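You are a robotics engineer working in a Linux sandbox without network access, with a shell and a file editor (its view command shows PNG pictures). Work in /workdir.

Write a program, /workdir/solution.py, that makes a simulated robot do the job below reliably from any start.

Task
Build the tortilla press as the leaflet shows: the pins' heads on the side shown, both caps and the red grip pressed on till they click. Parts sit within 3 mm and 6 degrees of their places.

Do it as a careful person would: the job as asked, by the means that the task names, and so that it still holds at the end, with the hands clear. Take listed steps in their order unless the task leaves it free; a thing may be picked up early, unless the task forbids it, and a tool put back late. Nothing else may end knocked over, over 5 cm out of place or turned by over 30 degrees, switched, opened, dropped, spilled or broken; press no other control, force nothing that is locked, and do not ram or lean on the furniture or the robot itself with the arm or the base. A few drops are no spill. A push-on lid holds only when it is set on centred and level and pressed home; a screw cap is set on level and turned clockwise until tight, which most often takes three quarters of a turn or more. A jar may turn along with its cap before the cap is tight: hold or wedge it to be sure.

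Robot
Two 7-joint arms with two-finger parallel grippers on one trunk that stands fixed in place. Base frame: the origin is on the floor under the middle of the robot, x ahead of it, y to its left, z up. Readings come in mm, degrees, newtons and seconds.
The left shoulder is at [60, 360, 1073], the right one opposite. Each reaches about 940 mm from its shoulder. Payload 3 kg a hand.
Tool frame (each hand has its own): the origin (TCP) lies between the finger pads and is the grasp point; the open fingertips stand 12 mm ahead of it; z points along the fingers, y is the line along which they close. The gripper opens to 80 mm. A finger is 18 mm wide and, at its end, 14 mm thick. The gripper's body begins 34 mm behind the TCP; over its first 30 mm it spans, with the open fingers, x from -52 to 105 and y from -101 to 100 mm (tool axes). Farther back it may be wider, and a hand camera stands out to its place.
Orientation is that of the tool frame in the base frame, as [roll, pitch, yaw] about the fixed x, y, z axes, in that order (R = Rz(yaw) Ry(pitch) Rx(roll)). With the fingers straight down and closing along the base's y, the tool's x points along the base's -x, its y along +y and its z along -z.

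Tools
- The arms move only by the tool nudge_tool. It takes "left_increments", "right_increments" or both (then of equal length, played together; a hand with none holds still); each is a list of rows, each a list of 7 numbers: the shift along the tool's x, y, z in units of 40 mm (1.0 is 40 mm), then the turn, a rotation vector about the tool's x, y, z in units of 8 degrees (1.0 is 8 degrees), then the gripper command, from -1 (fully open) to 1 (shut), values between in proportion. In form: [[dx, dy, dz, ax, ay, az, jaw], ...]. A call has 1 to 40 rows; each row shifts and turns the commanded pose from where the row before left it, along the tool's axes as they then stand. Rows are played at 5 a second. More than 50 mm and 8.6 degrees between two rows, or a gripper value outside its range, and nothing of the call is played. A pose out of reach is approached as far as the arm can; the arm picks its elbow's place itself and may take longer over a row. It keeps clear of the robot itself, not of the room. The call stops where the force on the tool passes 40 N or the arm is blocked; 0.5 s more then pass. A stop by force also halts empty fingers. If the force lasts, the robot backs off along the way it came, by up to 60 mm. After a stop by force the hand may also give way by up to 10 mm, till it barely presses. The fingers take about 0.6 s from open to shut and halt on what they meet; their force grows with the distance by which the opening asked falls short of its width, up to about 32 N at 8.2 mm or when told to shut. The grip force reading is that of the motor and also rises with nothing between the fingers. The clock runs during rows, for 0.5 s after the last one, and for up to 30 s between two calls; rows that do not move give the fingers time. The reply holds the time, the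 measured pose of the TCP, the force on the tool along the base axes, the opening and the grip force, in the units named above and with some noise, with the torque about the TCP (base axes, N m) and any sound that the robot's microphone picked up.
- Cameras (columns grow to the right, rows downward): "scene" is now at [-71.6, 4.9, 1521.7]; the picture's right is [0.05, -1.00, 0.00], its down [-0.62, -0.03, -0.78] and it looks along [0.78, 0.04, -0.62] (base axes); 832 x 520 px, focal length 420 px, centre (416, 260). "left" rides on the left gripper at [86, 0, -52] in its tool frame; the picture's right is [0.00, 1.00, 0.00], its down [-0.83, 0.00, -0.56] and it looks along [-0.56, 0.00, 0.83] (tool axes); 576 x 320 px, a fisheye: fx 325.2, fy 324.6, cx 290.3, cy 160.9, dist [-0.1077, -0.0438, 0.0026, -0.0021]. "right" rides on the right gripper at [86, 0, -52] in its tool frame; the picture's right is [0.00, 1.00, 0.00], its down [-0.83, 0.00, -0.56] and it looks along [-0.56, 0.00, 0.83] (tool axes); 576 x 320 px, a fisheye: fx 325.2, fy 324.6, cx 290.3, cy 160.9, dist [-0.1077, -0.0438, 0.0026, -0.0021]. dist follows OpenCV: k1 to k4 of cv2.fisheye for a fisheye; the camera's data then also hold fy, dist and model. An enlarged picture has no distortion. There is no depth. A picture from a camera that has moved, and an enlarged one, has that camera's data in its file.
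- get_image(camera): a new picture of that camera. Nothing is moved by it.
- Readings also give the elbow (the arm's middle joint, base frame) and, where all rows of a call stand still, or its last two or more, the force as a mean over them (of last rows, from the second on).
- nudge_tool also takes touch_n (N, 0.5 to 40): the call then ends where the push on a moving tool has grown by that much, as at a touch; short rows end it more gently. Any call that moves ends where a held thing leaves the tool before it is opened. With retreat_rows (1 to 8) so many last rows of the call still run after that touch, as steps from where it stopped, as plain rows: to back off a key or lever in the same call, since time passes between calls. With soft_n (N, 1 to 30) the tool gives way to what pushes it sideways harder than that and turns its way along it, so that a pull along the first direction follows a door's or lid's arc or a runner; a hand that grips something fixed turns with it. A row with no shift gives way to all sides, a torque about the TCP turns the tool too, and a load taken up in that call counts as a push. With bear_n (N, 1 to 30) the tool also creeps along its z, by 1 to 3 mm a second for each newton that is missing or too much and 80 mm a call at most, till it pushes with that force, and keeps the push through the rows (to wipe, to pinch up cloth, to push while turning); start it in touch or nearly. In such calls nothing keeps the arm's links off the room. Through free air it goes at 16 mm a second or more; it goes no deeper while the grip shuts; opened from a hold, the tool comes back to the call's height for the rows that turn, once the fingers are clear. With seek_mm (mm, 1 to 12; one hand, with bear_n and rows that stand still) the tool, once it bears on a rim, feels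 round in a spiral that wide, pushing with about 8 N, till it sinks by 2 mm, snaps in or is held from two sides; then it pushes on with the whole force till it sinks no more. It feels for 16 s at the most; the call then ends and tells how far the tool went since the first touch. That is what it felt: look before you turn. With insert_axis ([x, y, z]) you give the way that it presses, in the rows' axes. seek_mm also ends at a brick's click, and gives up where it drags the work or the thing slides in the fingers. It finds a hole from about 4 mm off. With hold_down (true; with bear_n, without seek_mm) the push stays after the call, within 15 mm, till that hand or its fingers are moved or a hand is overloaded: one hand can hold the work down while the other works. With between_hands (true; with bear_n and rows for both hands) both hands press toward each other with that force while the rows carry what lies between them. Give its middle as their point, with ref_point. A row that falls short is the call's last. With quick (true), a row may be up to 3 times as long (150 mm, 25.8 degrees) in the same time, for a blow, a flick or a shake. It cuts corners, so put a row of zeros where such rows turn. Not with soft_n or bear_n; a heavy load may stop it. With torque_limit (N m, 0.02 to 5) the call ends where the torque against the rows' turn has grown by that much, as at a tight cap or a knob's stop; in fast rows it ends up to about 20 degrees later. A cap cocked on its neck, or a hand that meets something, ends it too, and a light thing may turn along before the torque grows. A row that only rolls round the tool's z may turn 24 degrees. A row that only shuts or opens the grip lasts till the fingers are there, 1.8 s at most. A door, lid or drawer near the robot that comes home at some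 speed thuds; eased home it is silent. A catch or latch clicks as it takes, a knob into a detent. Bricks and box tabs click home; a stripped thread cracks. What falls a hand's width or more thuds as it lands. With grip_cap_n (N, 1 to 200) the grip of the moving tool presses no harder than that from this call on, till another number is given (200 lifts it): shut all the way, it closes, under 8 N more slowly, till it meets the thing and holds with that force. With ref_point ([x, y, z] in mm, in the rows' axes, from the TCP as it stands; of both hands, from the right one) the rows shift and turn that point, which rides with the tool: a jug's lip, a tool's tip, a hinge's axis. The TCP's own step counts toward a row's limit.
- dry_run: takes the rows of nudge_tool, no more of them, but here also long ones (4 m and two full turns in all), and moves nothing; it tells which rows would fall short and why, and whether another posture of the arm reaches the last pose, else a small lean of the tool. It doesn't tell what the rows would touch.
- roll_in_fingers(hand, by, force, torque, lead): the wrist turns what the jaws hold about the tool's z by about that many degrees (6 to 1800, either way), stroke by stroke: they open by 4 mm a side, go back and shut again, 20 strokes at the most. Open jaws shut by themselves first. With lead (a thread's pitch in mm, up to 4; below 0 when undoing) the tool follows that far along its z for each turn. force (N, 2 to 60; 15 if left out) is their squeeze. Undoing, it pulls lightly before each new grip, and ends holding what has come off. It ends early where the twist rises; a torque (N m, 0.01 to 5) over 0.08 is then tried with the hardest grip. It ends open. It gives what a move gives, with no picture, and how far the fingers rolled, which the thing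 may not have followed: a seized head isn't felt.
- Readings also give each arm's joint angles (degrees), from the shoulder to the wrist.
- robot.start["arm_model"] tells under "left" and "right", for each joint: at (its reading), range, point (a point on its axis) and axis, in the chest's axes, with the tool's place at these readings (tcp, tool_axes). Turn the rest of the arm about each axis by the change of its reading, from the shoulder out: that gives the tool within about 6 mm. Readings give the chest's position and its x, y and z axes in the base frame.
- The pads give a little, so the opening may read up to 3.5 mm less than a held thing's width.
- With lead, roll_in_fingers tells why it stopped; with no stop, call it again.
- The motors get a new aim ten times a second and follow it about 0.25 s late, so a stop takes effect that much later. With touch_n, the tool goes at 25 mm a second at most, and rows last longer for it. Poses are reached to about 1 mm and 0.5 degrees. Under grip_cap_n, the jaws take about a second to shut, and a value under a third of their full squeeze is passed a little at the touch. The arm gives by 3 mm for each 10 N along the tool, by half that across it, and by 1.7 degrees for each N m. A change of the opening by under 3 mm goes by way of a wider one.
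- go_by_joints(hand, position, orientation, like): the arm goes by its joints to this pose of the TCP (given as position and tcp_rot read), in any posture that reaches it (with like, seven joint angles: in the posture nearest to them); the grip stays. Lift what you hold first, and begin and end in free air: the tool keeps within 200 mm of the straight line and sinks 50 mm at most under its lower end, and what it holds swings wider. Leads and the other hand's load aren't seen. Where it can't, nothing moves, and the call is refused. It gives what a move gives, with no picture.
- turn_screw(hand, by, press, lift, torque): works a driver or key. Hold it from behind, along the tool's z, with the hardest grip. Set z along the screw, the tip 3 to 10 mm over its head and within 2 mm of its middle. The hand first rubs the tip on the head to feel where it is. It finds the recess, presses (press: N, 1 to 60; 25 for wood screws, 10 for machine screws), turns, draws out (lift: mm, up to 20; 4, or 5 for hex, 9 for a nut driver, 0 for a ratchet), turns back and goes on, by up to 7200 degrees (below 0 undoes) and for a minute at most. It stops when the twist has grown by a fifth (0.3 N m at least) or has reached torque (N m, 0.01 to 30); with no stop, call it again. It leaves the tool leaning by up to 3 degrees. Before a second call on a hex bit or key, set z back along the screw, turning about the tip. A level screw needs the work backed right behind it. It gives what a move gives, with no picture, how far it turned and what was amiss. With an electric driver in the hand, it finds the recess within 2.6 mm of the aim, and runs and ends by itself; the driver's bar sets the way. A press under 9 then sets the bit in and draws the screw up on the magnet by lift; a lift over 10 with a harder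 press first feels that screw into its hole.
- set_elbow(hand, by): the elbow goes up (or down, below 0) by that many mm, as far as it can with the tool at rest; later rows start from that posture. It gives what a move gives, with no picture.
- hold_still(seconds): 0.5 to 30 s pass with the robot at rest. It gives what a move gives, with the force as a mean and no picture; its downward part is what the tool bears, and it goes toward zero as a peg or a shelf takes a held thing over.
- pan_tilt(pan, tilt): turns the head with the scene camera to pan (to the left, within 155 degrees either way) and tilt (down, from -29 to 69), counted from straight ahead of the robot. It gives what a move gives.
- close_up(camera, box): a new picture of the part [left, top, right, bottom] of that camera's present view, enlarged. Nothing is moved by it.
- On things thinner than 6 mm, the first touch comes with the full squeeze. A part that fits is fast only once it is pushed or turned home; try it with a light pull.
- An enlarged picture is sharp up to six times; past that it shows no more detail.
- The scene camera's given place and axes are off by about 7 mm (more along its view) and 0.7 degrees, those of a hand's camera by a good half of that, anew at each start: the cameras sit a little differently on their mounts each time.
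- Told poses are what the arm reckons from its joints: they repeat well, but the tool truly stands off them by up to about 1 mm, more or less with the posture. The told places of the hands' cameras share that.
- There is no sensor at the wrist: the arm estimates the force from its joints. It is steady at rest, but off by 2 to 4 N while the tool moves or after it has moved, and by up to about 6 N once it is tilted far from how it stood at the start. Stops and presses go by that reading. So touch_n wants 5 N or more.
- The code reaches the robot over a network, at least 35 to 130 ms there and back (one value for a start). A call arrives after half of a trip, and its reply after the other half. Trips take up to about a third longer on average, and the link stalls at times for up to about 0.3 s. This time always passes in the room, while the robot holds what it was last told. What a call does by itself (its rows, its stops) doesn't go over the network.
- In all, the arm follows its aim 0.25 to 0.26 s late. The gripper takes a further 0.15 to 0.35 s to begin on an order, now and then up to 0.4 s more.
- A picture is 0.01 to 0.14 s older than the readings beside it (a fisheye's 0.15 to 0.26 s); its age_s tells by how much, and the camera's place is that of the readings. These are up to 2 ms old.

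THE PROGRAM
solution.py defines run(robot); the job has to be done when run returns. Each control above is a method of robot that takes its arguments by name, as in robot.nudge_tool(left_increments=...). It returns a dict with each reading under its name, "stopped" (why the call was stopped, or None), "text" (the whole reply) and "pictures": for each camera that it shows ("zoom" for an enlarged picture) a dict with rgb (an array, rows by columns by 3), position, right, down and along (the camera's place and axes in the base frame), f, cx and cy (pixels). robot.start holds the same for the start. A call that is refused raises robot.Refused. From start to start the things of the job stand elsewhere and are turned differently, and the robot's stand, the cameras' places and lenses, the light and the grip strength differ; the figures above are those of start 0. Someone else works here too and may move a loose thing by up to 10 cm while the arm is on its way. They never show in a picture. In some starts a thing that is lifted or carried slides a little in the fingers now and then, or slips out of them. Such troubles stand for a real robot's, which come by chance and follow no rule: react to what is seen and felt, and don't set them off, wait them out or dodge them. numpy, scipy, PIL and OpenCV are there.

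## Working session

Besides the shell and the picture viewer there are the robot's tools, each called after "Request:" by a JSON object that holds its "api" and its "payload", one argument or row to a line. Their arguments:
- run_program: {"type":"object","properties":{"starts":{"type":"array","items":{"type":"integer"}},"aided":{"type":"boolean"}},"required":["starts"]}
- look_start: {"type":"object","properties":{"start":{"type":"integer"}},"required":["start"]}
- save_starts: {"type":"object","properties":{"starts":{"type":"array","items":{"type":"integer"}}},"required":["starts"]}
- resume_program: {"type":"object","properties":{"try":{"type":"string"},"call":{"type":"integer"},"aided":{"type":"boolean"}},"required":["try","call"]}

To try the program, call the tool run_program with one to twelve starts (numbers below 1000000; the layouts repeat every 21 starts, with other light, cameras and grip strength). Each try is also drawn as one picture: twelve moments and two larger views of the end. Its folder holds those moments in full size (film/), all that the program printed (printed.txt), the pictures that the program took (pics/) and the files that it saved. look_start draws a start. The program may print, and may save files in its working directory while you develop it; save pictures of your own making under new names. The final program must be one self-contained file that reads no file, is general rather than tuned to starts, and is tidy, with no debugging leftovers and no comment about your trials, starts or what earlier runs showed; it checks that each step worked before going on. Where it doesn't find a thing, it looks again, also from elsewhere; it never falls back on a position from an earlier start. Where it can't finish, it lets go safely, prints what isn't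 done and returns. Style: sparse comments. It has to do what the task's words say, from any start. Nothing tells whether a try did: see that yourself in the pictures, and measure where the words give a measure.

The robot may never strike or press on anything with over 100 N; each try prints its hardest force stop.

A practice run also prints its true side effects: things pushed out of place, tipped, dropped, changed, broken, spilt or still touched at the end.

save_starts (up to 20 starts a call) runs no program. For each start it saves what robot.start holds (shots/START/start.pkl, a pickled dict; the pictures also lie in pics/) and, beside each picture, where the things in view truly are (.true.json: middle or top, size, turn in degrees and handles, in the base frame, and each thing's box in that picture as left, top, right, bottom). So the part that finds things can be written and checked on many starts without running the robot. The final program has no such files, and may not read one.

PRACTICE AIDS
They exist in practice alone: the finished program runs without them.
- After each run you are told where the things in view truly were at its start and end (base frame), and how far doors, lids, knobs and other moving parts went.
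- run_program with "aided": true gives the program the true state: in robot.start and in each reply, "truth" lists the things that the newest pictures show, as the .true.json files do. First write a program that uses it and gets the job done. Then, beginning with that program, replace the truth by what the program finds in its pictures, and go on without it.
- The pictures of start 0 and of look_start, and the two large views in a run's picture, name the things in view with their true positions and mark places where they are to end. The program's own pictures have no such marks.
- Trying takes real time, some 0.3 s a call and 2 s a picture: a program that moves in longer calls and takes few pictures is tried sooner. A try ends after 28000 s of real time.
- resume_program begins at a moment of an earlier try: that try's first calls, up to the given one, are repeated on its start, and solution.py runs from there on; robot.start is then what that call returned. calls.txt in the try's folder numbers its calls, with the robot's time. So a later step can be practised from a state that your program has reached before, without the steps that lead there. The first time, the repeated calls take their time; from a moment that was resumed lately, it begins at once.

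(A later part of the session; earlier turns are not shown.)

Request:
{"api": "run_program", "payload": {
  "starts": [0,1],
  "aided": true
}}

```text
start 0: the program ran to its end; ended at 4 s after 7 calls; force stops 0; side effects: none; picture: runs/004_start0/film.png
truly, at the start (base frame, mm): press base middle [703.0, -32.0, 970.0], turned 178.0 degrees; top plate middle [627.0, 227.0, 940.0], turned -2.0 degrees; pressure block middle [666.0, 412.0, 930.0], turned 157.0 degrees; press lever middle [718.0, -171.0, 926.0], turned -174.0 degrees; pivot pin middle [788.0, -319.0, 930.0], turned 62.0 degrees; pivot pin middle [838.0, -345.0, 930.0], turned 62.0 degrees; lever grip middle [742.0, -232.0, 929.0], turned -178.0 degrees; pin cap middle [580.0, -319.0, 924.0], turned -16.0 degrees; pin cap middle [551.0, -361.0, 924.0], turned 18.0 degrees; tortilla press leaflet middle [882.0, 303.0, 1048.0], turned -90.0 degrees
truly, at the end (base frame, mm): press base middle [703.0, -32.0, 970.0], turned 178.0 degrees; top plate middle [627.0, 227.0, 940.0], turned -2.0 degrees; pressure block middle [666.0, 412.0, 930.0], turned 157.0 degrees; press lever middle [718.0, -171.0, 926.0], turned -174.0 degrees; pivot pin middle [788.0, -319.0, 930.0], turned 62.0 degrees; pivot pin middle [838.0, -345.0, 930.0], turned 62.0 degrees; lever grip middle [742.0, -232.0, 929.0], turned -178.0 degrees; pin cap middle [580.0, -319.0, 924.0], turned -16.0 degrees; pin cap middle [551.0, -361.0, 924.0], turned 18.0 degrees
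3.71 times; it has an f, cx and cy of its own {'position': array([ -71.7,    4.9, 1521.7]), 'right': array([ 0.0538, -0.9985,  0.    ]), 'down': array([-0.6196, -0.0334, -0.7842]), 'along': array([ 0.7831,  0.0422, -0.6205]), 'f': 1559.2, 'cx': 809.7, 'cy': 601.7, 'age_s': 0.138, 'rgb': (520, 832, 3)}
6.50 times; it has an f, cx and cy of its own {'position': array([ -71.6,    4.9, 1521.7]), 'right': array([ 0.0537, -0.9986,  0.    ]), 'down': array([-0.6196, -0.0333, -0.7842]), 'along': array([ 0.7831,  0.0422, -0.6205]), 'f': 2728.5, 'cx': 1400.8, 'cy': 1053.0, 'age_s': 0.115, 'rgb': (520, 832, 3)}
6.50 times; it has an f, cx and cy of its own {'position': array([ -71.7,    5. , 1521.7]), 'right': array([ 5.380e-02, -9.986e-01,  1.000e-04]), 'down': array([-0.6196, -0.0334, -0.7842]), 'along': array([ 0.7831,  0.0421, -0.6205]), 'f': 2728.5, 'cx': 809.2, 'cy': 1053.0, 'age_s': 0.115, 'rgb': (520, 832, 3)}
6.50 times; it has an f, cx and cy of its own {'position': array([ -71.6,    4.9, 1521.7]), 'right': array([ 0.0537, -0.9986,  0.    ]), 'down': array([-0.6196, -0.0333, -0.7842]), 'along': array([ 0.7831,  0.0422, -0.6205]), 'f': 2728.5, 'cx': 1400.8, 'cy': 663.0, 'age_s': 0.136, 'rgb': (520, 832, 3)}
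6.50 times; it has an f, cx and cy of its own {'position': array([ -71.6,    4.9, 1521.7]), 'right': array([ 0.0537, -0.9986,  0.    ]), 'down': array([-0.6196, -0.0333, -0.7842]), 'along': array([ 0.7831,  0.0421, -0.6205]), 'f': 2728.5, 'cx': 809.2, 'cy': 663.0, 'age_s': 0.113, 'rgb': (520, 832, 3)}

start 1: the program ran to its end; ended at 4 s after 7 calls; force stops 0; side effects: none; picture: runs/004_start1/film.png
truly, at the start (base frame, mm): press base middle [746.0, -76.0, 970.0], turned 4.0 degrees; top plate middle [650.0, 199.0, 940.0], turned 79.0 degrees; pressure block middle [659.0, 390.0, 930.0], turned -19.0 degrees; press lever middle [735.0, -205.0, 926.0], turned -179.0 degrees; pivot pin middle [820.0, -381.0, 930.0], turned 93.0 degrees; pivot pin middle [876.0, -379.0, 930.0], turned 93.0 degrees; lever grip middle [593.0, -301.0, 929.0], turned 179.0 degrees; pin cap middle [725.0, -276.0, 924.0], turned 31.0 degrees; pin cap middle [655.0, -422.0, 924.0], turned 27.0 degrees
truly, at the end (base frame, mm): press base middle [746.0, -76.0, 970.0], turned 4.0 degrees; top plate middle [650.0, 199.0, 940.0], turned 79.0 degrees; pressure block middle [659.0, 390.0, 930.0], turned -19.0 degrees; press lever middle [735.0, -205.0, 926.0], turned -179.0 degrees; pivot pin middle [820.0, -381.0, 930.0], turned 93.0 degrees; pivot pin middle [876.0, -379.0, 930.0], turned 93.0 degrees; lever grip middle [593.0, -301.0, 929.0], turned 179.0 degrees; pin cap middle [725.0, -276.0, 924.0], turned 31.0 degrees; pin cap middle [655.0, -422.0, 924.0], turned 27.0 degrees
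3.74 times; it has an f, cx and cy of its own {'position': array([-7.1300e+01, -1.4000e+00,  1.5221e+03]), 'right': array([-0.014 , -0.9999,  0.    ]), 'down': array([-0.6171,  0.0086, -0.7869]), 'along': array([ 0.7868, -0.011 , -0.6171]), 'f': 1536.4, 'cx': 855.6, 'cy': 583.6, 'age_s': 0.09, 'rgb': (520, 832, 3)}
6.58 times; it has an f, cx and cy of its own {'position': array([-7.1300e+01, -1.4000e+00,  1.5221e+03]), 'right': array([-0.014 , -0.9999,  0.    ]), 'down': array([-0.6171,  0.0087, -0.7868]), 'along': array([ 0.7868, -0.011 , -0.6172]), 'f': 2703.3, 'cx': 1492.2, 'cy': 1026.8, 'age_s': 0.077, 'rgb': (520, 832, 3)}
6.58 times; it has an f, cx and cy of its own {'position': array([-7.1400e+01, -1.3000e+00,  1.5221e+03]), 'right': array([-0.014 , -0.9999,  0.    ]), 'down': array([-0.6171,  0.0086, -0.7869]), 'along': array([ 0.7868, -0.0111, -0.6171]), 'f': 2703.3, 'cx': 889.9, 'cy': 1026.8, 'age_s': 0.074, 'rgb': (520, 832, 3)}
6.50 times; it has an f, cx and cy of its own {'position': array([-7.1300e+01, -1.4000e+00,  1.5221e+03]), 'right': array([-0.0141, -0.9999,  0.    ]), 'down': array([-0.6171,  0.0087, -0.7868]), 'along': array([ 0.7868, -0.011 , -0.6172]), 'f': 2669.5, 'cx': 1478.8, 'cy': 630.5, 'age_s': 0.094, 'rgb': (520, 832, 3)}
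6.50 times; it has an f, cx and cy of its own {'position': array([-7.1300e+01, -1.3000e+00,  1.5221e+03]), 'right': array([-0.0141, -0.9999,  0.    ]), 'down': array([-0.6171,  0.0087, -0.7869]), 'along': array([ 0.7868, -0.0111, -0.6171]), 'f': 2669.5, 'cx': 884.0, 'cy': 630.5, 'age_s': 0.091, 'rgb': (520, 832, 3)}
```

```bash
cd /workdir; ls runs/004_start0 runs/004_start0/*; cat runs/004_start0/calls.txt
```

```text
runs/004_start0/calls.txt
runs/004_start0/film.png
runs/004_start0/printed.txt
runs/004_start0/solution.py

runs/004_start0:
calls.txt
film
film.png
pics
printed.txt
solution.py

runs/004_start0/film:
00_0s.png
01_0s.png
02_0s.png
03_3s.png
04_3s.png
05_3s.png
06_3s.png
07_3s.png
08_3s.png
09_4s.png
10_4s.png
11_4s.png

runs/004_start0/pics:
000_left.json
000_left.png
000_right.json
000_right.png
000_scene.json
000_scene.png
002_scene.json
002_scene.png
003_zoom.json
003_zoom.png
004_zoom.json
004_zoom.png
005_zoom.json
005_zoom.png
006_zoom.json
006_zoom.png
007_zoom.json
007_zoom.png
1 3.0 s nudge_tool
2 3.1 s get_image
3 3.2 s close_up
4 3.3 s close_up
5 3.4 s close_up
6 3.5 s close_up
7 3.6 s close_up
```

View /workdir/runs/004_start0/pics/003_zoom.png

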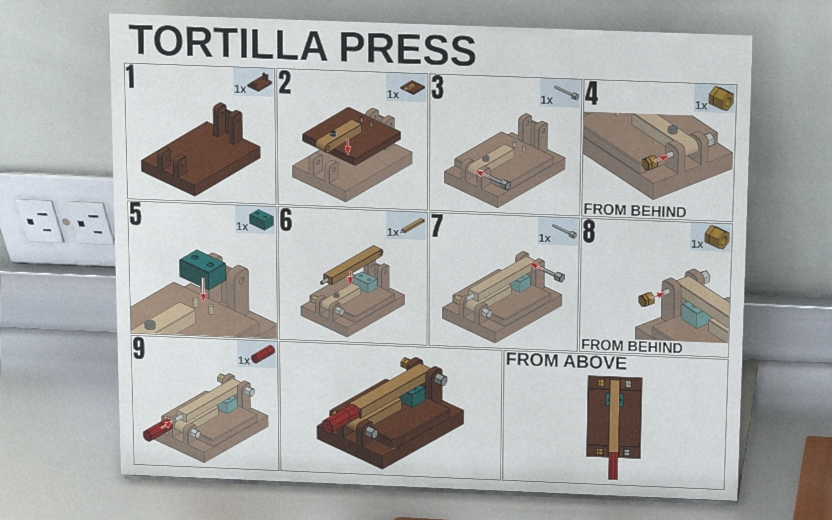

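View /workdir/runs/004_start1/pics/003_zoom.png

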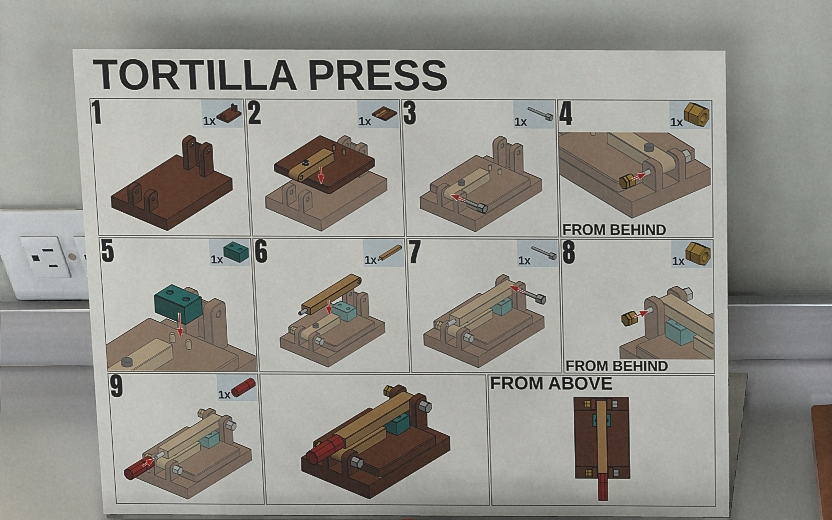

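View /workdir/runs/004_start1/pics/004_zoom.png

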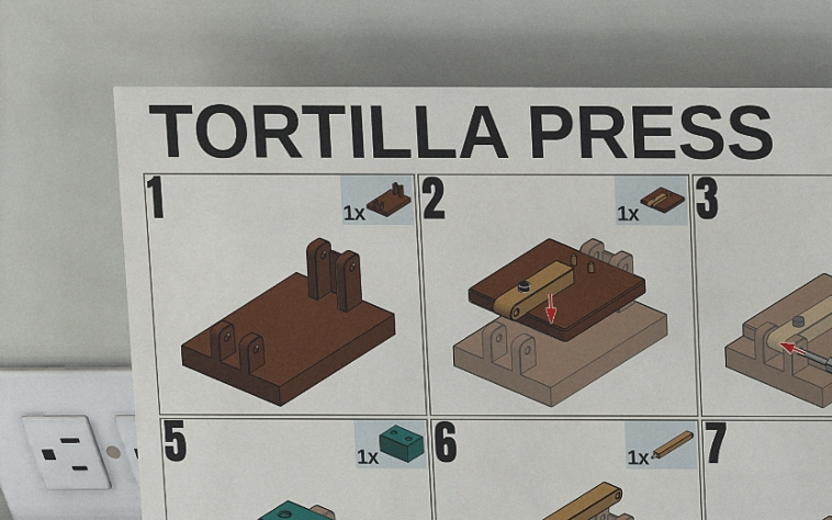

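View /workdir/runs/004_start1/pics/005_zoom.png

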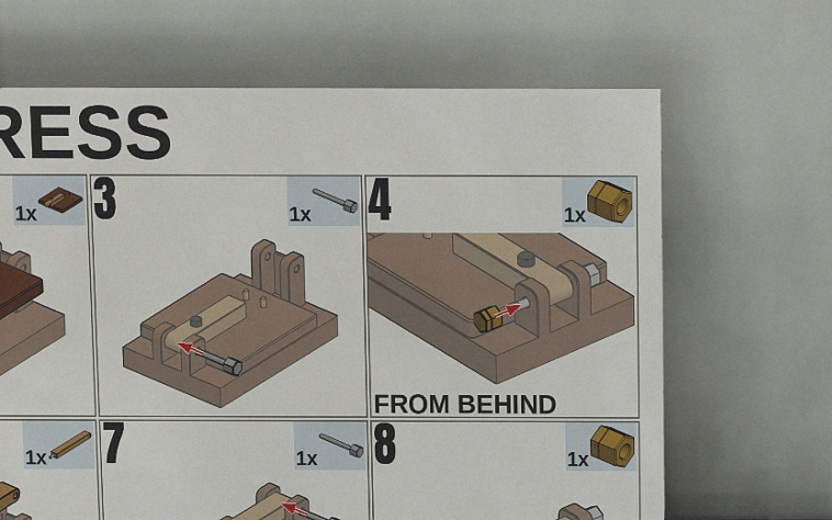

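View /workdir/runs/004_start1/pics/006_zoom.png

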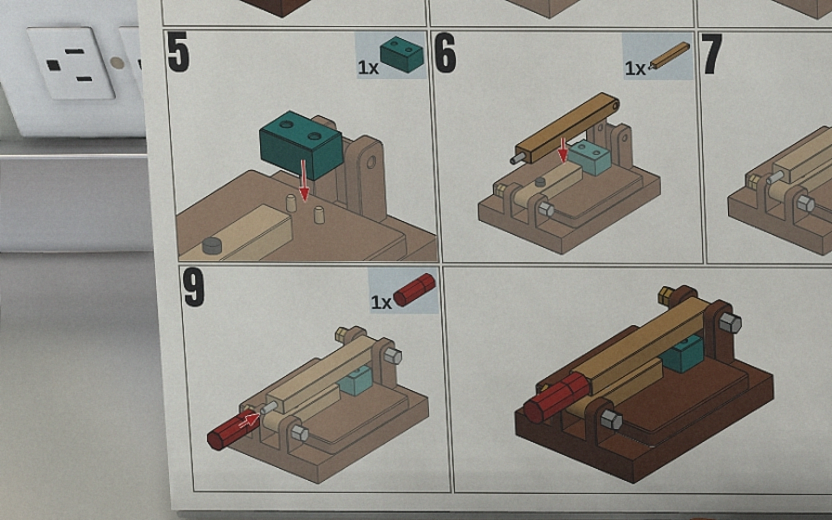

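View /workdir/runs/004_start1/pics/007_zoom.png

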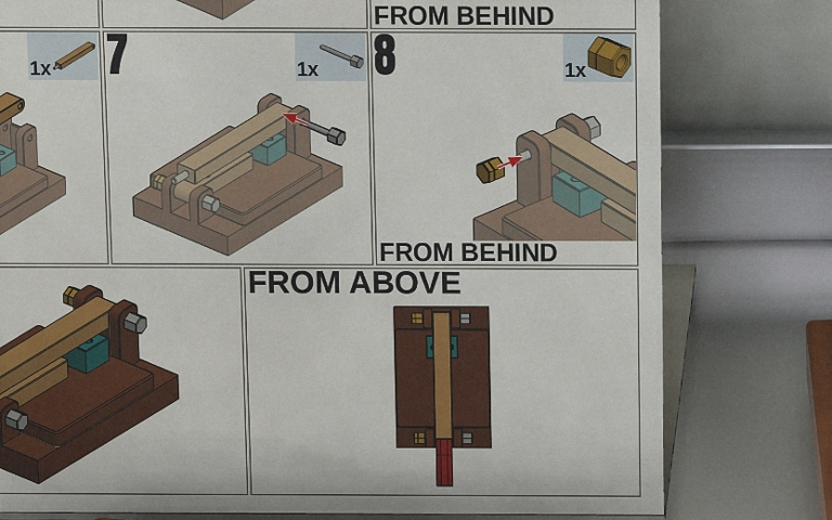

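```bash
cd /workdir; cat > lib0.py <<'E'
import numpy as np, cv2, pickle
from scipy.spatial.transform import Rotation as Rot
def rpy(a): return Rot.from_euler('xyz',a,degrees=True).as_matrix()
def rows_to(p0,R0,p1,R1,jaw,step=45,astep=8):
    rv=Rot.from_matrix(R0.T@R1).as_rotvec(degrees=True)
    n=int(max(1,np.ceil(np.linalg.norm(p1-p0)/step),np.ceil(np.linalg.norm(rv)/astep)))
    rows=[];R=R0
    for i in range(n):
        d=R.T@(p1-p0)/n
        rows.append([*(d/40),*(rv/n/8),jaw]); R=R@Rot.from_rotvec(rv/n,degrees=True).as_matrix()
    return [[float(x) for x in r] for r in rows]
def pose(r,h): return np.array(r[h+'_position']),rpy(r[h+'_tcp_rot'])
def proj(c,P):
    d=np.asarray(P,float)-c['position']; x=d@c['right'];y=d@c['down'];z=d@c['along']
    if 'dist' in c:
        r=np.hypot(x,y); th=np.arctan2(r,z); k=c['dist']
        s=th*(1+k[0]*th**2+k[1]*th**4+k[2]*th**6+k[3]*th**8)/np.maximum(r,1e-9)
        return np.stack([c['cx']+c['f']*x*s,c['cy']+c['fy']*y*s],-1)
    return np.stack([c['cx']+c['f']*x/z,c['cy']+c['f']*y/z],-1)
CP=np.array([86,0,-52.]); CA=np.array([-0.5622,0,0.827]); CD=np.array([-0.827,0,-0.5622]); CR=np.array([0,1.,0])
def tool(phi,pitch):
    "phi: azimuth of tool x; pitch>0: fingers lean toward tool x side"
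    return Rot.from_euler('z',phi,degrees=True).as_matrix()@Rot.from_euler('y',-pitch,degrees=True).as_matrix()@np.diag([1,-1,-1.])
def view(T,phi,pitch,dist):
    R=tool(phi,pitch)
    return np.asarray(T,float)-R@(CP+CA*dist),R
class D:
    def __init__(s,robot): s.robot=robot; s.r=robot.start; s.jaw={'left':-1,'right':-1}; s.log=[]
    def go(s,h,p,R,**kw):
        p0,R0=pose(s.r,h); rows=rows_to(p0,R0,np.asarray(p,float),R,s.jaw[h])
        s.r=s.robot.nudge_tool(**{h+'_increments':rows},**kw)
        q,Q=pose(s.r,h)
        print(h,'err',np.round(q-p,1),np.round(Rot.from_matrix(R.T@Q).as_rotvec(degrees=True),1),s.r['stopped'],s.r[h+'_joint angles'])
    def shot(s,h,T,rad,tag,full=False):
        s.robot.hold_still(seconds=0.5)
        if full or True:
            r=s.robot.get_image(camera=h); c=r['pictures'][h]
        q=proj(c,T); d=np.linalg.norm(np.asarray(T)-c['position']); w=rad/d*325
        H,W=c['rgb'].shape[:2]
        b=[int(max(0,q[0]-w*1.8)),int(max(0,q[1]-w)),int(min(W,q[0]+w*1.8)),int(min(H,q[1]+w))]
        r=s.robot.close_up(camera=h,box=b); z=r['pictures']['zoom']
        print(tag,b,r['text'],z['rgb'].shape,{k:v for k,v in z.items() if k!='rgb'},'full along',c['along'])
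        s.log.append(dict(tag=tag,hand=h,pose=pose(s.r,h),zoom=z,full=c))
    def save(s,n='log.pkl'): pickle.dump(s.log,open(n,'wb'))
E
cat lib0.py > solution.py; cat >> solution.py <<'E'
def run(robot):
    d=D(robot)
    T={}
    for t in robot.start['truth']: T.setdefault(t['name'].split()[-1],[]).append(t)
    B=np.array(T['base'][0]['centre'])
    d.go('left',[450,450,1200],tool(180,0))
    d.go('right',*view(B,180,-20,330)); d.shot('right',B,130,'base')
    d.go('right',*view(B,270,10,300)); d.shot('right',B,110,'base')
    d.go('right',*view(B+[-105,0,20],270,10,200)); d.shot('right',B+[-105,0,10],55,'post')
    d.go('right',*view(B+[105,0,0],260,0,230)); d.shot('right',B+[105,0,-10],45,'lug')
    P=np.array(T['pin'][0]['centre'])*.5+np.array(T['pin'][1]['centre'])*.5
    d.go('right',*view(P,180,0,200)); d.shot('right',P,55,'pins')
    d.go('right',*view(P,270,10,200)); d.shot('right',P,55,'pins')
    C=np.array(T['cap'][0]['centre'])
    d.go('right',*view(C,180,-15,180)); d.shot('right',C,25,'cap')
    d.go('right',*view(C,350,-10,180)); d.shot('right',C,25,'cap')
    d.save()
E
```

```text
(no output)
```

Request:
{"api": "run_program", "payload": {
  "starts": [0],
  "aided": true
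}}

```text
start 0: the program ran to its end; ended at 35 s after 33 calls; force stops 0; side effects: none; picture: runs/005_start0/film.png
truly, at the start (base frame, mm): press base middle [703.0, -32.0, 970.0], turned 178.0 degrees; top plate middle [627.0, 227.0, 940.0], turned -2.0 degrees; pressure block middle [666.0, 412.0, 930.0], turned 157.0 degrees; press lever middle [718.0, -171.0, 926.0], turned -174.0 degrees; pivot pin middle [788.0, -319.0, 930.0], turned 62.0 degrees; pivot pin middle [838.0, -345.0, 930.0], turned 62.0 degrees; lever grip middle [742.0, -232.0, 929.0], turned -178.0 degrees; pin cap middle [580.0, -319.0, 924.0], turned -16.0 degrees; pin cap middle [551.0, -361.0, 924.0], turned 18.0 degrees; tortilla press leaflet middle [882.0, 303.0, 1048.0], turned -90.0 degrees
truly, at the end (base frame, mm): press base middle [703.0, -32.0, 970.0], turned 178.0 degrees; top plate middle [627.0, 227.0, 940.0], turned -2.0 degrees; pressure block middle [666.0, 412.0, 930.0], turned 157.0 degrees; press lever middle [718.0, -171.0, 926.0], turned -174.0 degrees; pivot pin middle [788.0, -319.0, 930.0], turned 62.0 degrees; pivot pin middle [838.0, -345.0, 930.0], turned 62.0 degrees; lever grip middle [742.0, -232.0, 929.0], turned -178.0 degrees; pin cap middle [580.0, -319.0, 924.0], turned -16.0 degrees; pin cap middle [551.0, -361.0, 924.0], turned 18.0 degrees; pin rest middle [807.0, -344.0, 923.0], turned -118.0 degrees; wrap drawer middle [685.0, -174.0, 756.0], slid to 0.0 (shut 0.0, open 357.0)
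truly, parts that move: wrap drawer slides from 0 (shut) to 357 (open) mm: 0 at the start, 0 to 0 on the way, 0 at the end
8.4, -113.4, 1171.2]), 'right': array([-1.    ,  0.0022, -0.0044]), 'down': array([2.000e-04, 9.125e-01, 4.091e-01]), 'along': array([ 0.0049,  0.4091, -0.9125]), 'f': 512.9, 'cx': 283.8, 'cy': 301.7, 'age_s': 0.192} full along [ 0.0049  0.4091 -0.9125]
right err [-37.5   6.8  -0.6] [ 0.   1.8 -1.8] None [17.5, 58.7, 22.7, 22.7, -21.1, 101.0, -55.8]
lug [127, 97, 346, 219] 2.33 times; it has an f, cx and cy of its own (576, 576, 3) {'position': array([ 751.2, -151.1, 1161.4]), 'right': array([-9.900e-01,  1.411e-01, -6.000e-04]), 'down': array([0.1188, 0.8359, 0.5359]), 'along': array([ 0.0761,  0.5305, -0.8443]), 'f': 756.4, 'cx': 442.2, 'cy': 296.1, 'age_s': 0.202} full along [ 0.0761  0.5305 -0.8443]
right err [-0.4 -0.4 -1.2] [-0.1  0.2  0.1] None [-2.0, 35.0, 6.0, 72.5, -3.4, 72.9, 4.0]
pins [126, 73, 450, 253] 1.49 times; it has an f, cx and cy of its own (576, 576, 3) {'position': array([ 700.3, -331.5, 1093.8]), 'right': array([-0.0019,  1.    ,  0.001 ]), 'down': array([0.8288, 0.001 , 0.5595]), 'along': array([ 0.5595,  0.0019, -0.8288]), 'f': 484.5, 'cx': 293.2, 'cy': 283.8, 'age_s': 0.181} full along [ 0.5595  0.0019 -0.8288]
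right err [0.6 0.8 0.1] [ 0.1  0.2 -0.5] None [-4.4, 43.5, 14.8, 58.7, -20.6, 80.5, -80.2]
pins [130, 70, 451, 249] 1.51 times; it has an f, cx and cy of its own (576, 576, 3) {'position': array([ 813.8, -412.9, 1112.8]), 'right': array([-1.    , -0.007 , -0.0012]), 'down': array([-0.0069,  0.9138,  0.4064]), 'along': array([-0.0017,  0.4064, -0.9138]), 'f': 491.3, 'cx': 287.4, 'cy': 290.5, 'age_s': 0.179} full along [-0.0018  0.4064 -0.9138]
right err [-1.   0.4  0.4] [-0.2 -0.3  0.4] None [-8.8, -13.5, 14.3, 147.3, 4.0, 30.5, 2.8]
cap [205, 116, 368, 206] 3.40 times; it has an f, cx and cy of its own (576, 576, 3) {'position': array([ 443.4, -317.5, 1041. ]), 'right': array([-0.    ,  1.    ,  0.0037]), 'down': array([ 0.6513, -0.0029,  0.7588]), 'along': array([ 0.7588,  0.0024, -0.6513]), 'f': 1107.2, 'cx': 302.1, 'cy': 287.6, 'age_s': 0.177} full along [ 0.7588  0.0024 -0.6513]
right err [ 0.5  0.8 -0. ] [-0.1 -0.4 -0.2] None [1.2, 9.6, 2.0, 112.6, 2.0, 67.9, -167.9]
cap [211, 116, 374, 207] 3.40 times; it has an f, cx and cy of its own (576, 576, 3) {'position': array([ 704.8, -338.8, 1051.6]), 'right': array([-0.1691, -0.9856,  0.0022]), 'down': array([-0.7024,  0.1221,  0.7012]), 'along': array([-0.6915,  0.1171, -0.7129]), 'f': 1107.2, 'cx': 279.6, 'cy': 285.6, 'age_s': 0.196} full along [-0.6915  0.1171 -0.7129]
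```

```bash
cd /workdir; ls runs/005_start0 runs/005_start0/pics | tr '\n' ' '; cut -c1-150 runs/005_start0/printed.txt; cat > tile.py <<'E'
import sys
from PIL import Image
out=sys.argv[1]; cols=int(sys.argv[2]); ims=[Image.open(f).convert('RGB') for f in sys.argv[3:]]
w=max(i.width for i in ims); h=max(i.height for i in ims)
M=Image.new('RGB',(w*cols,h*((len(ims)+cols-1)//cols)))
for k,i in enumerate(ims): M.paste(i,((k%cols)*w,(k//cols)*h))
M.save(out)
E
Z=$(ls runs/005_start0/pics/*zoom.png); python3 tile.py pics/a.png 2 $(echo $Z | cut -d' ' -f1-4); python3 tile.py pics/b.png 2 $(echo $Z | cut -d' ' -f5-8)
```

```text
runs/005_start0: calls.txt film film.png log.pkl pics printed.txt solution.py  runs/005_start0/pics: 000_left.json 000_left.png 000_right.json 000_right.png 000_scene.json 000_scene.png 005_right.json 005_right.png 006_zoom.json 006_zoom.png 009_right.json 009_right.png 010_zoom.json 010_zoom.png 014_right.json 014_right.png 015_zoom.json 015_zoom.png 018_right.json 018_right.png 019_zoom.json 019_zoom.png 023_right.json 023_right.png 024_zoom.json 024_zoom.png 028_right.json 028_right.png 029_zoom.json 029_zoom.png 032_right.json 032_right.png 033_zoom.json 033_zoom.png 037_right.json 037_right.png 038_zoom.json 038_zoom.png left err [-0.3 -0.1 -0.3] [ 0.1  0.  -0. ] None [4.8, -30.0, -14.1, 128.4, -7.0, 80.8, -6.4]
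right err [-0.9  0.1  1.3] [0.2 0.3 0.2] None [5.6, -6.7, 30.9, 119.2, -10.7, 51.2, 42.6]
base [59, 34, 519, 290] 0.76 times; it has an f, cx and cy of its own (576, 576, 3) {'position': array([ 434.9,  -31.2, 1163. ]), 'right': array([3.e-
right err [ 0.3  0.6 -0.1] [ 0.3 -0.2 -0.5] None [11.5, 37.7, 27.6, 50.7, -25.0, 99.7, -58.9]
base [76, 40, 507, 279] 0.90 times; it has an f, cx and cy of its own (576, 576, 3) {'position': array([ 703.9, -154.2, 1242.6]), 'right': array([-1. 
right err [ 0.8  0.7 -0.8] [0.3 0.2 0.4] None [6.5, 18.7, 31.8, 90.7, -18.3, 80.0, -48.0]
post [137, 68, 447, 240] 1.58 times; it has an f, cx and cy of its own (576, 576, 3) {'position': array([ 598.4, -113.4, 1171.2]), 'right': array([-1.
right err [-37.5   6.8  -0.6] [ 0.   1.8 -1.8] None [17.5, 58.7, 22.7, 22.7, -21.1, 101.0, -55.8]
lug [127, 97, 346, 219] 2.33 times; it has an f, cx and cy of its own (576, 576, 3) {'position': array([ 751.2, -151.1, 1161.4]), 'right': array([-9.9
right err [-0.4 -0.4 -1.2] [-0.1  0.2  0.1] None [-2.0, 35.0, 6.0, 72.5, -3.4, 72.9, 4.0]
pins [126, 73, 450, 253] 1.49 times; it has an f, cx and cy of its own (576, 576, 3) {'position': array([ 700.3, -331.5, 1093.8]), 'right': array([-0.
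right err [0.6 0.8 0.1] [ 0.1  0.2 -0.5] None [-4.4, 43.5, 14.8, 58.7, -20.6, 80.5, -80.2]
pins [130, 70, 451, 249] 1.51 times; it has an f, cx and cy of its own (576, 576, 3) {'position': array([ 813.8, -412.9, 1112.8]), 'right': array([-1.
right err [-1.   0.4  0.4] [-0.2 -0.3  0.4] None [-8.8, -13.5, 14.3, 147.3, 4.0, 30.5, 2.8]
cap [205, 116, 368, 206] 3.40 times; it has an f, cx and cy of its own (576, 576, 3) {'position': array([ 443.4, -317.5, 1041. ]), 'right': array([-0.
right err [ 0.5  0.8 -0. ] [-0.1 -0.4 -0.2] None [1.2, 9.6, 2.0, 112.6, 2.0, 67.9, -167.9]
cap [211, 116, 374, 207] 3.40 times; it has an f, cx and cy of its own (576, 576, 3) {'position': array([ 704.8, -338.8, 1051.6]), 'right': array([-0.
```

View /workdir/pics/a.png

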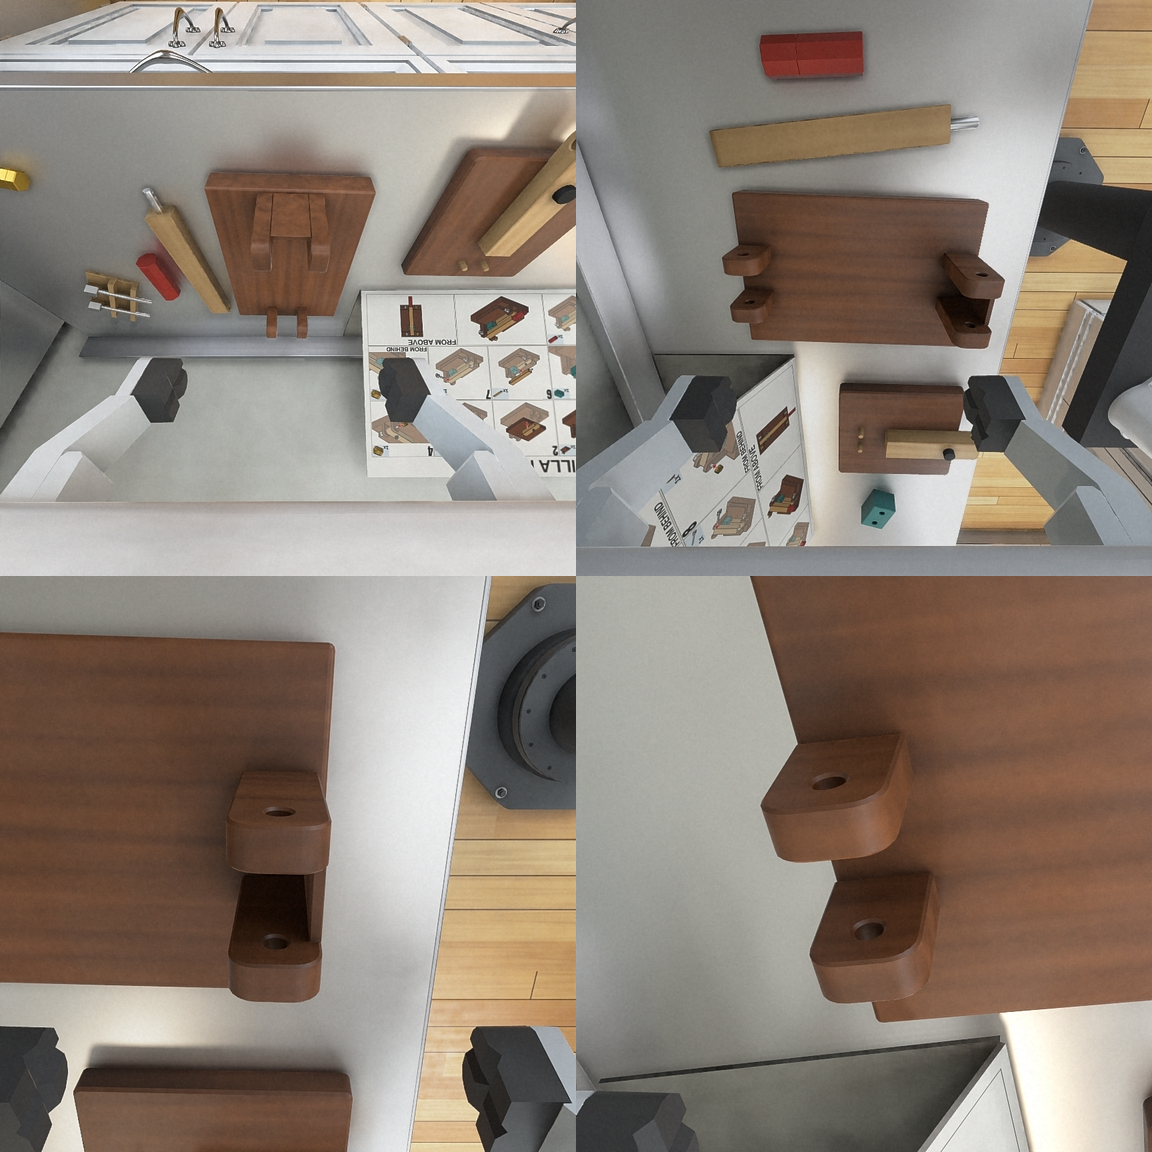

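View /workdir/pics/b.png

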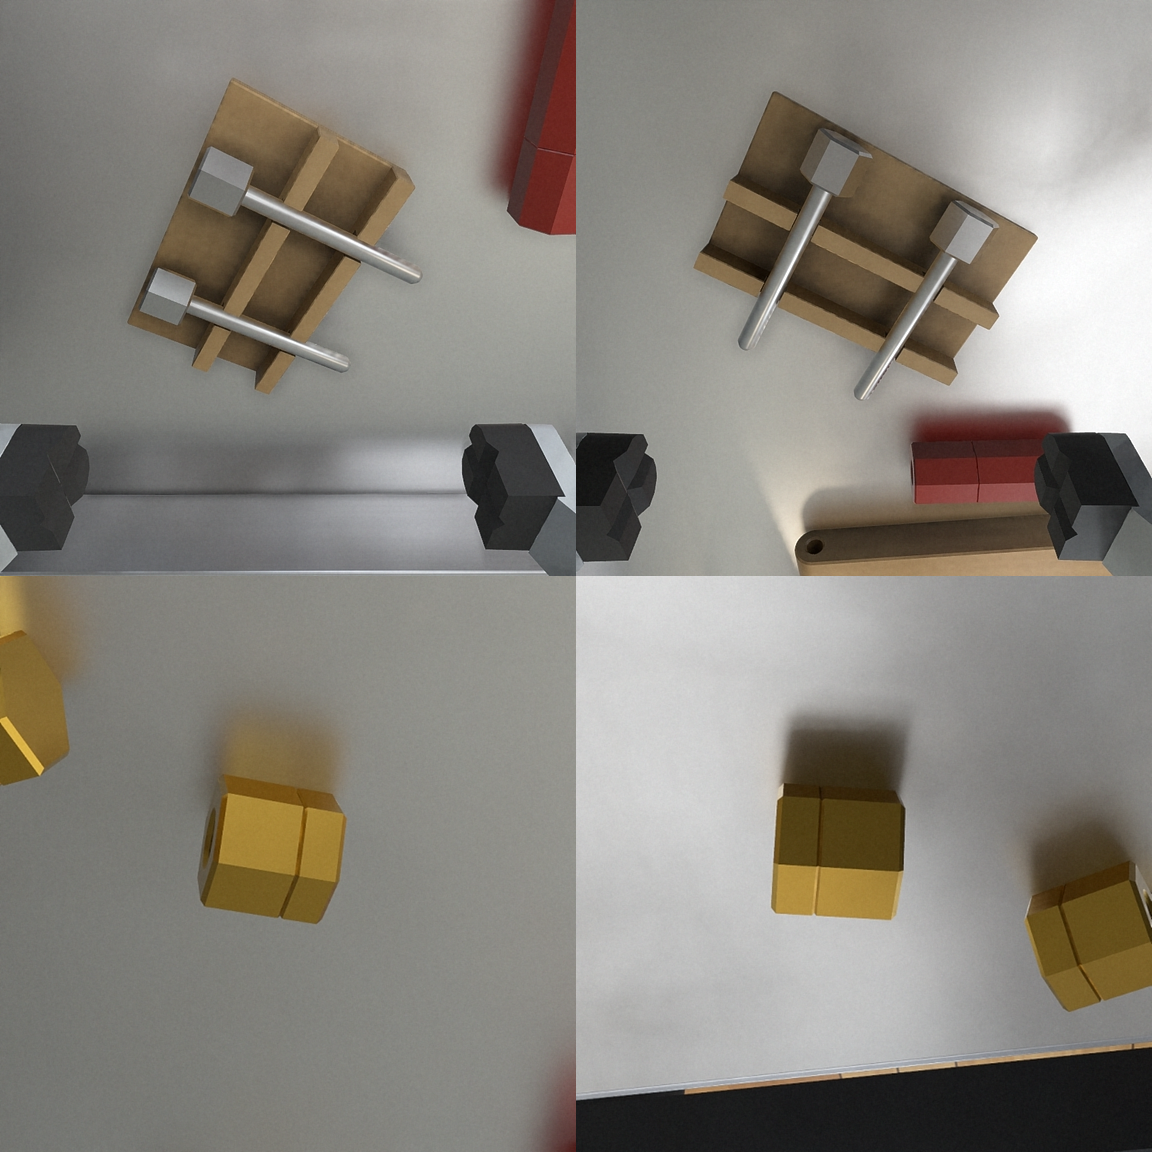

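```bash
cd /workdir; sed -i "s/        print(tag,b,r\['text'\].*$/        print(tag,b,r['text'][:10],round(z['f']))/" lib0.py; cat lib0.py > solution.py; cat >> solution.py <<'E'
def run(robot):
    d=D(robot)
    T={}
    for t in robot.start['truth']: T.setdefault(t['name'].split()[-1],[]).append(t)
    B=np.array(T['base'][0]['centre']); PL=np.array(T['plate'][0]['centre']); K=np.array(T['block'][0]['centre'])
    L=np.array(T['lever'][0]['centre']); G=np.array(T['grip'][0]['centre'])
    def v(h,X,phi,pitch,dist,rad,tag):
        p,R=view(X,phi,pitch,dist)
        p0,R0=pose(d.r,h)
        if p[2]<1090 or p0[2]<1090:
            d.go(h,[p0[0],p0[1],max(p0[2],1090)],R0); d.go(h,[p[0],p[1],max(p[2],1090)],R)
        d.go(h,p,R); d.shot(h,X,rad,tag)
    r=robot.dry_run(left_increments=[[0,0,1,0,0,0,-1],[-15,0,0,0,0,0,-1]]); print(r)
    r=robot.dry_run(left_increments=[[0,0,1,0,0,0,-1]]); print(r)
    r=robot.dry_run(left_increments=[[0,0,0,0,0,-25,-1]]); print(r)
    v('left',PL,180,10,330,75,'plate')
    v('left',PL,90,-10,300,75,'plate')
    v('left',PL+[-80,0,0],90,-25,230,30,'plate')
    v('left',PL+[-80,0,0],180,-15,200,30,'plate')
    v('left',PL+[60,0,0],180,-10,200,30,'plate')
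    v('left',PL+[60,0,0],110,-20,230,30,'plate')
    v('left',K,180,15,190,26,'block')
    v('left',K,110,-15,190,26,'block')
    v('left',K,230,-15,190,26,'block')
    v('left',B,100,-15,330,85,'base')
    v('left',B+[-105,0,20],90,-25,230,35,'base')
    d.go('left',[450,450,1200],tool(180,0))
    v('right',B,180,0,380,85,'base')
    v('right',B+[-105,0,20],180,-20,230,35,'base')
    v('right',B+[-105,0,20],270,-28,230,35,'base')
    v('right',B+[105,0,0],250,-28,250,30,'base')
    v('right',B+[105,0,0],190,-15,250,30,'base')
    v('right',L,270,0,280,80,'lever')
    v('right',L+[100,10,0],260,-25,210,25,'lever')
    v('right',L+[-110,-10,0],270,-15,200,25,'lever')
    v('right',L+[-110,-10,0],180,-15,200,25,'lever')
    v('right',G,270,0,200,30,'grip')
    v('right',G,180,-20,200,30,'grip')
    v('right',G,350,-15,200,30,'grip')
    P=np.array(T['pin'][0]['centre'])
    v('right',P,152,10,170,32,'pin')
    v('right',P,152,-25,200,32,'pin')
    v('right',P,240,-25,200,32,'pin')
    C=np.array(T['cap'][0]['centre'])
    v('right',C,255,-20,170,16,'cap')
    v('right',C,165,15,150,16,'cap')
    d.go('right',[600,-300,1050],tool(180,0))
    for j in (-1,-0.3,0.5,1):
        d.jaw['right']=j
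        d.r=robot.nudge_tool(right_increments=[[0,0,0,0,0,0,j]]*6)
        p,R=pose(d.r,'right'); print(d.r['right_gripper_width'],d.r['right_grip_force'])
        d.shot('right',p+R@[0,0,3],30,'finger'); d.log[-1]['w']=d.r['right_gripper_width']
    d.save()
E
```

```text
(no output)
```

Request:
{"api": "run_program", "payload": {
  "starts": [0],
  "aided": true
}}

```text
start 0: the program ran to its end; ended at 169 s after 175 calls; force stops 0; side effects: none; picture: runs/006_start0/film.png
truly, at the start (base frame, mm): press base middle [703.0, -32.0, 970.0], turned 178.0 degrees; top plate middle [627.0, 227.0, 940.0], turned -2.0 degrees; pressure block middle [666.0, 412.0, 930.0], turned 157.0 degrees; press lever middle [718.0, -171.0, 926.0], turned -174.0 degrees; pivot pin middle [788.0, -319.0, 930.0], turned 62.0 degrees; pivot pin middle [838.0, -345.0, 930.0], turned 62.0 degrees; lever grip middle [742.0, -232.0, 929.0], turned -178.0 degrees; pin cap middle [580.0, -319.0, 924.0], turned -16.0 degrees; pin cap middle [551.0, -361.0, 924.0], turned 18.0 degrees; tortilla press leaflet middle [882.0, 303.0, 1048.0], turned -90.0 degrees
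truly, at the end (base frame, mm): press base middle [703.0, -32.0, 970.0], turned 178.0 degrees; top plate middle [627.0, 227.0, 940.0], turned -2.0 degrees; pressure block middle [666.0, 412.0, 930.0], turned 157.0 degrees; press lever middle [718.0, -171.0, 926.0], turned -174.0 degrees; pivot pin middle [788.0, -319.0, 930.0], turned 62.0 degrees; pivot pin middle [838.0, -345.0, 930.0], turned 62.0 degrees; lever grip middle [742.0, -232.0, 929.0], turned -178.0 degrees; pin cap middle [580.0, -319.0, 924.0], turned -16.0 degrees; pin cap middle [551.0, -361.0, 924.0], turned 18.0 degrees; pin rest middle [807.0, -344.0, 923.0], turned -118.0 degrees; wrap drawer middle [685.0, -174.0, 756.0], slid to 0.0 (shut 0.0, open 357.0)
truly, parts that move: baking tool drawer slides from 0 (shut) to 357 (open) mm: 0 at the start, 0 to 0 on the way, 0 at the end; wrap drawer slides from 0 (shut) to 357 (open) mm: 0 at the start, 0 to 0 on the way, 0 at the end
  -0.1  0. ] None [5.1, 25.3, 4.3, 80.8, -1.6, 73.8, -80.2]
right err [ 0.3  0.2 -0.1] [ 0.1 -0.   0.2] None [14.9, 4.6, -2.5, 116.1, -6.3, 39.9, 16.8]
right err [-0.2 -0.6 -0. ] [ 0.1  0.1 -0. ] None [14.6, 9.0, -2.6, 120.5, -7.2, 31.3, 17.6]
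grip [201, 113, 377, 211] 3.13 times 1018
right err [-0.3  0.6  0. ] [-0.1  0.1 -0. ] None [14.6, 4.5, -2.2, 116.2, -6.3, 40.0, 16.5]
right err [-17.2   1.2  -0.6] [ 6.8  0.2 22.6] None [2.2, 55.4, 12.8, 29.5, 0.4, 106.1, -135.8]
right err [-16.9   0.6  53.1] [ 6.3  0.1 20.8] None [2.5, 57.0, 13.1, 27.1, -0.4, 107.3, -137.8]
grip [232, 44, 387, 130] 3.37 times 1097
right err [-1.3 -0.1 -1.4] [ 0.1 -0.   0. ] None [2.4, 56.6, 13.1, 27.3, -0.4, 107.4, -137.7]
right err [0.8 0.2 0.8] [ 0.1 -0.   0. ] None [4.8, 54.3, -10.0, 30.7, 12.8, 104.2, 28.5]
right err [-0.1  1.3 -0.5] [ 0.1  0.1 -0.1] None [7.6, 46.9, -10.7, 54.9, 12.3, 87.9, 26.1]
pin [177, 101, 398, 224] 2.42 times 787
right err [ 0.1 -0.8  0.5] [ 0.  -0.2  0. ] None [5.2, 52.2, -9.9, 34.7, 12.4, 102.3, 28.1]
right err [-0.4 -0.   0.4] [-0.3  0.1  0.2] None [29.5, 11.5, -22.0, 108.5, -15.3, 41.4, 46.6]
right err [-0.   0.1  0.1] [0.2 0.  0.1] None [28.9, 16.4, -21.9, 112.5, -16.3, 33.1, 49.2]
pin [196, 110, 384, 214] 2.91 times 946
right err [-0.5 -0.3  0.1] [-0.  -0.  -0.1] None [29.1, 11.6, -21.5, 108.3, -16.0, 41.8, 47.0]
right err [ 0.8  0.5 -1.4] [-0.1 -0.1 -0.2] None [-2.5, 19.9, -5.0, 92.9, 28.8, 60.3, -80.2]
right err [-0.7 -0.   0.7] [-0.  -0.2 -0. ] None [-3.0, 23.0, -3.8, 98.0, 31.3, 52.8, -84.2]
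pin [195, 109, 383, 213] 2.91 times 946
right err [-0.2 -0.2 -0.2] [-0.1  0.4  0.2] None [-3.0, 19.7, -4.4, 93.1, 28.2, 60.4, -79.6]
right err [ 0.9  0.6 -0.7] [ 0.4  0.1 -0.1] None [-2.1, -9.0, -3.2, 127.9, 22.4, 59.2, -91.6]
right err [-0.6 -0.5  0.9] [-0.3 -0.3 -0.1] None [-1.3, -2.6, -3.4, 133.5, 26.8, 48.9, -97.6]
cap [234, 131, 344, 192] 5.15 times 1674
right err [ 0.   0.7 -0.5] [0.1 0.2 0.2] None [-1.9, -8.9, -3.6, 127.6, 22.5, 60.0, -91.6]
right err [-0.2 -0.2  0.4] [-0.3 -0.2  0.4] None [-1.4, 6.6, 3.7, 105.2, 4.2, 82.4, 16.7]
right err [-0.1 -0.6 -0.3] [-0.   0.3 -0.3] None [-1.2, 11.8, 3.7, 113.0, 4.1, 69.9, 15.4]
cap [227, 126, 352, 196] 4.51 times 1467
right err [ 0.   0.5 -0.3] [ 0.2 -0.1  0.1] None [0.8, 0.4, 5.7, 121.3, -0.3, 58.2, 6.7]
80.0 0.0
finger [115, 195, 461, 320] 1.19 times 388
52.0 0.1
finger [115, 195, 461, 320] 1.19 times 388
20.0 0.1
finger [115, 195, 461, 320] 1.19 times 388
0.0 24.5
finger [115, 195, 461, 320] 1.19 times 388
```

```bash
cd /workdir; head -3 runs/006_start0/printed.txt | cut -c1-700; python3 - <<'E'
import pickle,cv2,numpy as np
L=pickle.load(open('runs/006_start0/log.pkl','rb'))
for i,l in enumerate(L): print(i,l['tag'],l['hand'],end='; ')
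def sheet(idx,name,s=400,cols=3):
    ims=[cv2.resize(L[i]['zoom']['rgb'],(s,s),interpolation=cv2.INTER_AREA) for i in idx]
    for im,i in zip(ims,idx): cv2.putText(im,str(i),(5,20),0,0.7,(255,0,255),2)
    while len(ims)%cols: ims.append(ims[0]*0)
    cv2.imwrite(name,np.vstack([np.hstack(ims[k:k+cols]) for k in range(0,len(ims),cols)])[...,::-1])
sheet(range(0,12),'pics/a.png',380,4); sheet(range(12,24),'pics/b.png',380,4); sheet(range(24,32),'pics/c.png',380,4)
E
```

```text
{'stopped': None, 'text': 'left hand would fall short: row 2 (row 2: the arm is stretched; short by 429.0 mm and 0.0 degrees; no clear posture reaches the last pose from here)', 'left hand would fall short': 'row 2 (row 2: the arm is stretched; short by 429.0 mm and 0.0 degrees; no clear posture reaches the last pose from here)', 'truth': [{'name': 'press base', 'centre': [703.0, -32.0, 970.0], 'size': [252.0, 170.0, 110.0], 'yaw': 178.0, 'tilt': 0, 'foot_top_z': [915.0, 1025.0]}, {'name': 'top plate', 'centre': [627.0, 227.0, 940.0], 'size': [208.0, 170.0, 50.0], 'yaw': -2.0, 'tilt': 0, 'foot_top_z': [915.0, 965.0]}, {'name': 'pressure block', 'centre': [666.0, 412.0, 930.0], 'size': [40.0,
{'stopped': None, 'text': 'every row is in reach', 'every row is in reach': '', 'truth': [{'name': 'press base', 'centre': [703.0, -32.0, 970.0], 'size': [252.0, 170.0, 110.0], 'yaw': 178.0, 'tilt': 0, 'foot_top_z': [915.0, 1025.0]}, {'name': 'top plate', 'centre': [627.0, 227.0, 940.0], 'size': [208.0, 170.0, 50.0], 'yaw': -2.0, 'tilt': 0, 'foot_top_z': [915.0, 965.0]}, {'name': 'pressure block', 'centre': [666.0, 412.0, 930.0], 'size': [40.0, 56.0, 30.0], 'yaw': 157.0, 'tilt': 0, 'foot_top_z': [915.0, 945.0]}, {'name': 'press lever', 'centre': [718.0, -171.0, 926.0], 'size': [22.0, 32.0, 254.0], 'yaw': -174.0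, 'tilt': 90, 'foot_top_z': [915.0, 937.0]}, {'name': 'pivot pin', 'centre': [788.
{'stopped': None, 'text': 'left hand would fall short: row 1 (row 1: joint 7 at its end (1 is at the shoulder); short by 1.0 mm and 60.0 degrees; another posture of the arm reaches the last pose)', 'left hand would fall short': 'row 1 (row 1: joint 7 at its end (1 is at the shoulder); short by 1.0 mm and 60.0 degrees; another posture of the arm reaches the last pose)', 'truth': [{'name': 'press base', 'centre': [703.0, -32.0, 970.0], 'size': [252.0, 170.0, 110.0], 'yaw': 178.0, 'tilt': 0, 'foot_top_z': [915.0, 1025.0]}, {'name': 'top plate', 'centre': [627.0, 227.0, 940.0], 'size': [208.0, 170.0, 50.0], 'yaw': -2.0, 'tilt': 0, 'foot_top_z': [915.0, 965.0]}, {'name': 'pressure block', 'centre
0 plate left; 1 plate left; 2 plate left; 3 plate left; 4 plate left; 5 plate left; 6 block left; 7 block left; 8 block left; 9 base left; 10 base left; 11 base right; 12 base right; 13 base right; 14 base right; 15 base right; 16 lever right; 17 lever right; 18 lever right; 19 lever right; 20 grip right; 21 grip right; 22 grip right; 23 pin right; 24 pin right; 25 pin right; 26 cap right; 27 cap right; 28 finger right; 29 finger right; 30 finger right; 31 finger right; 
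```

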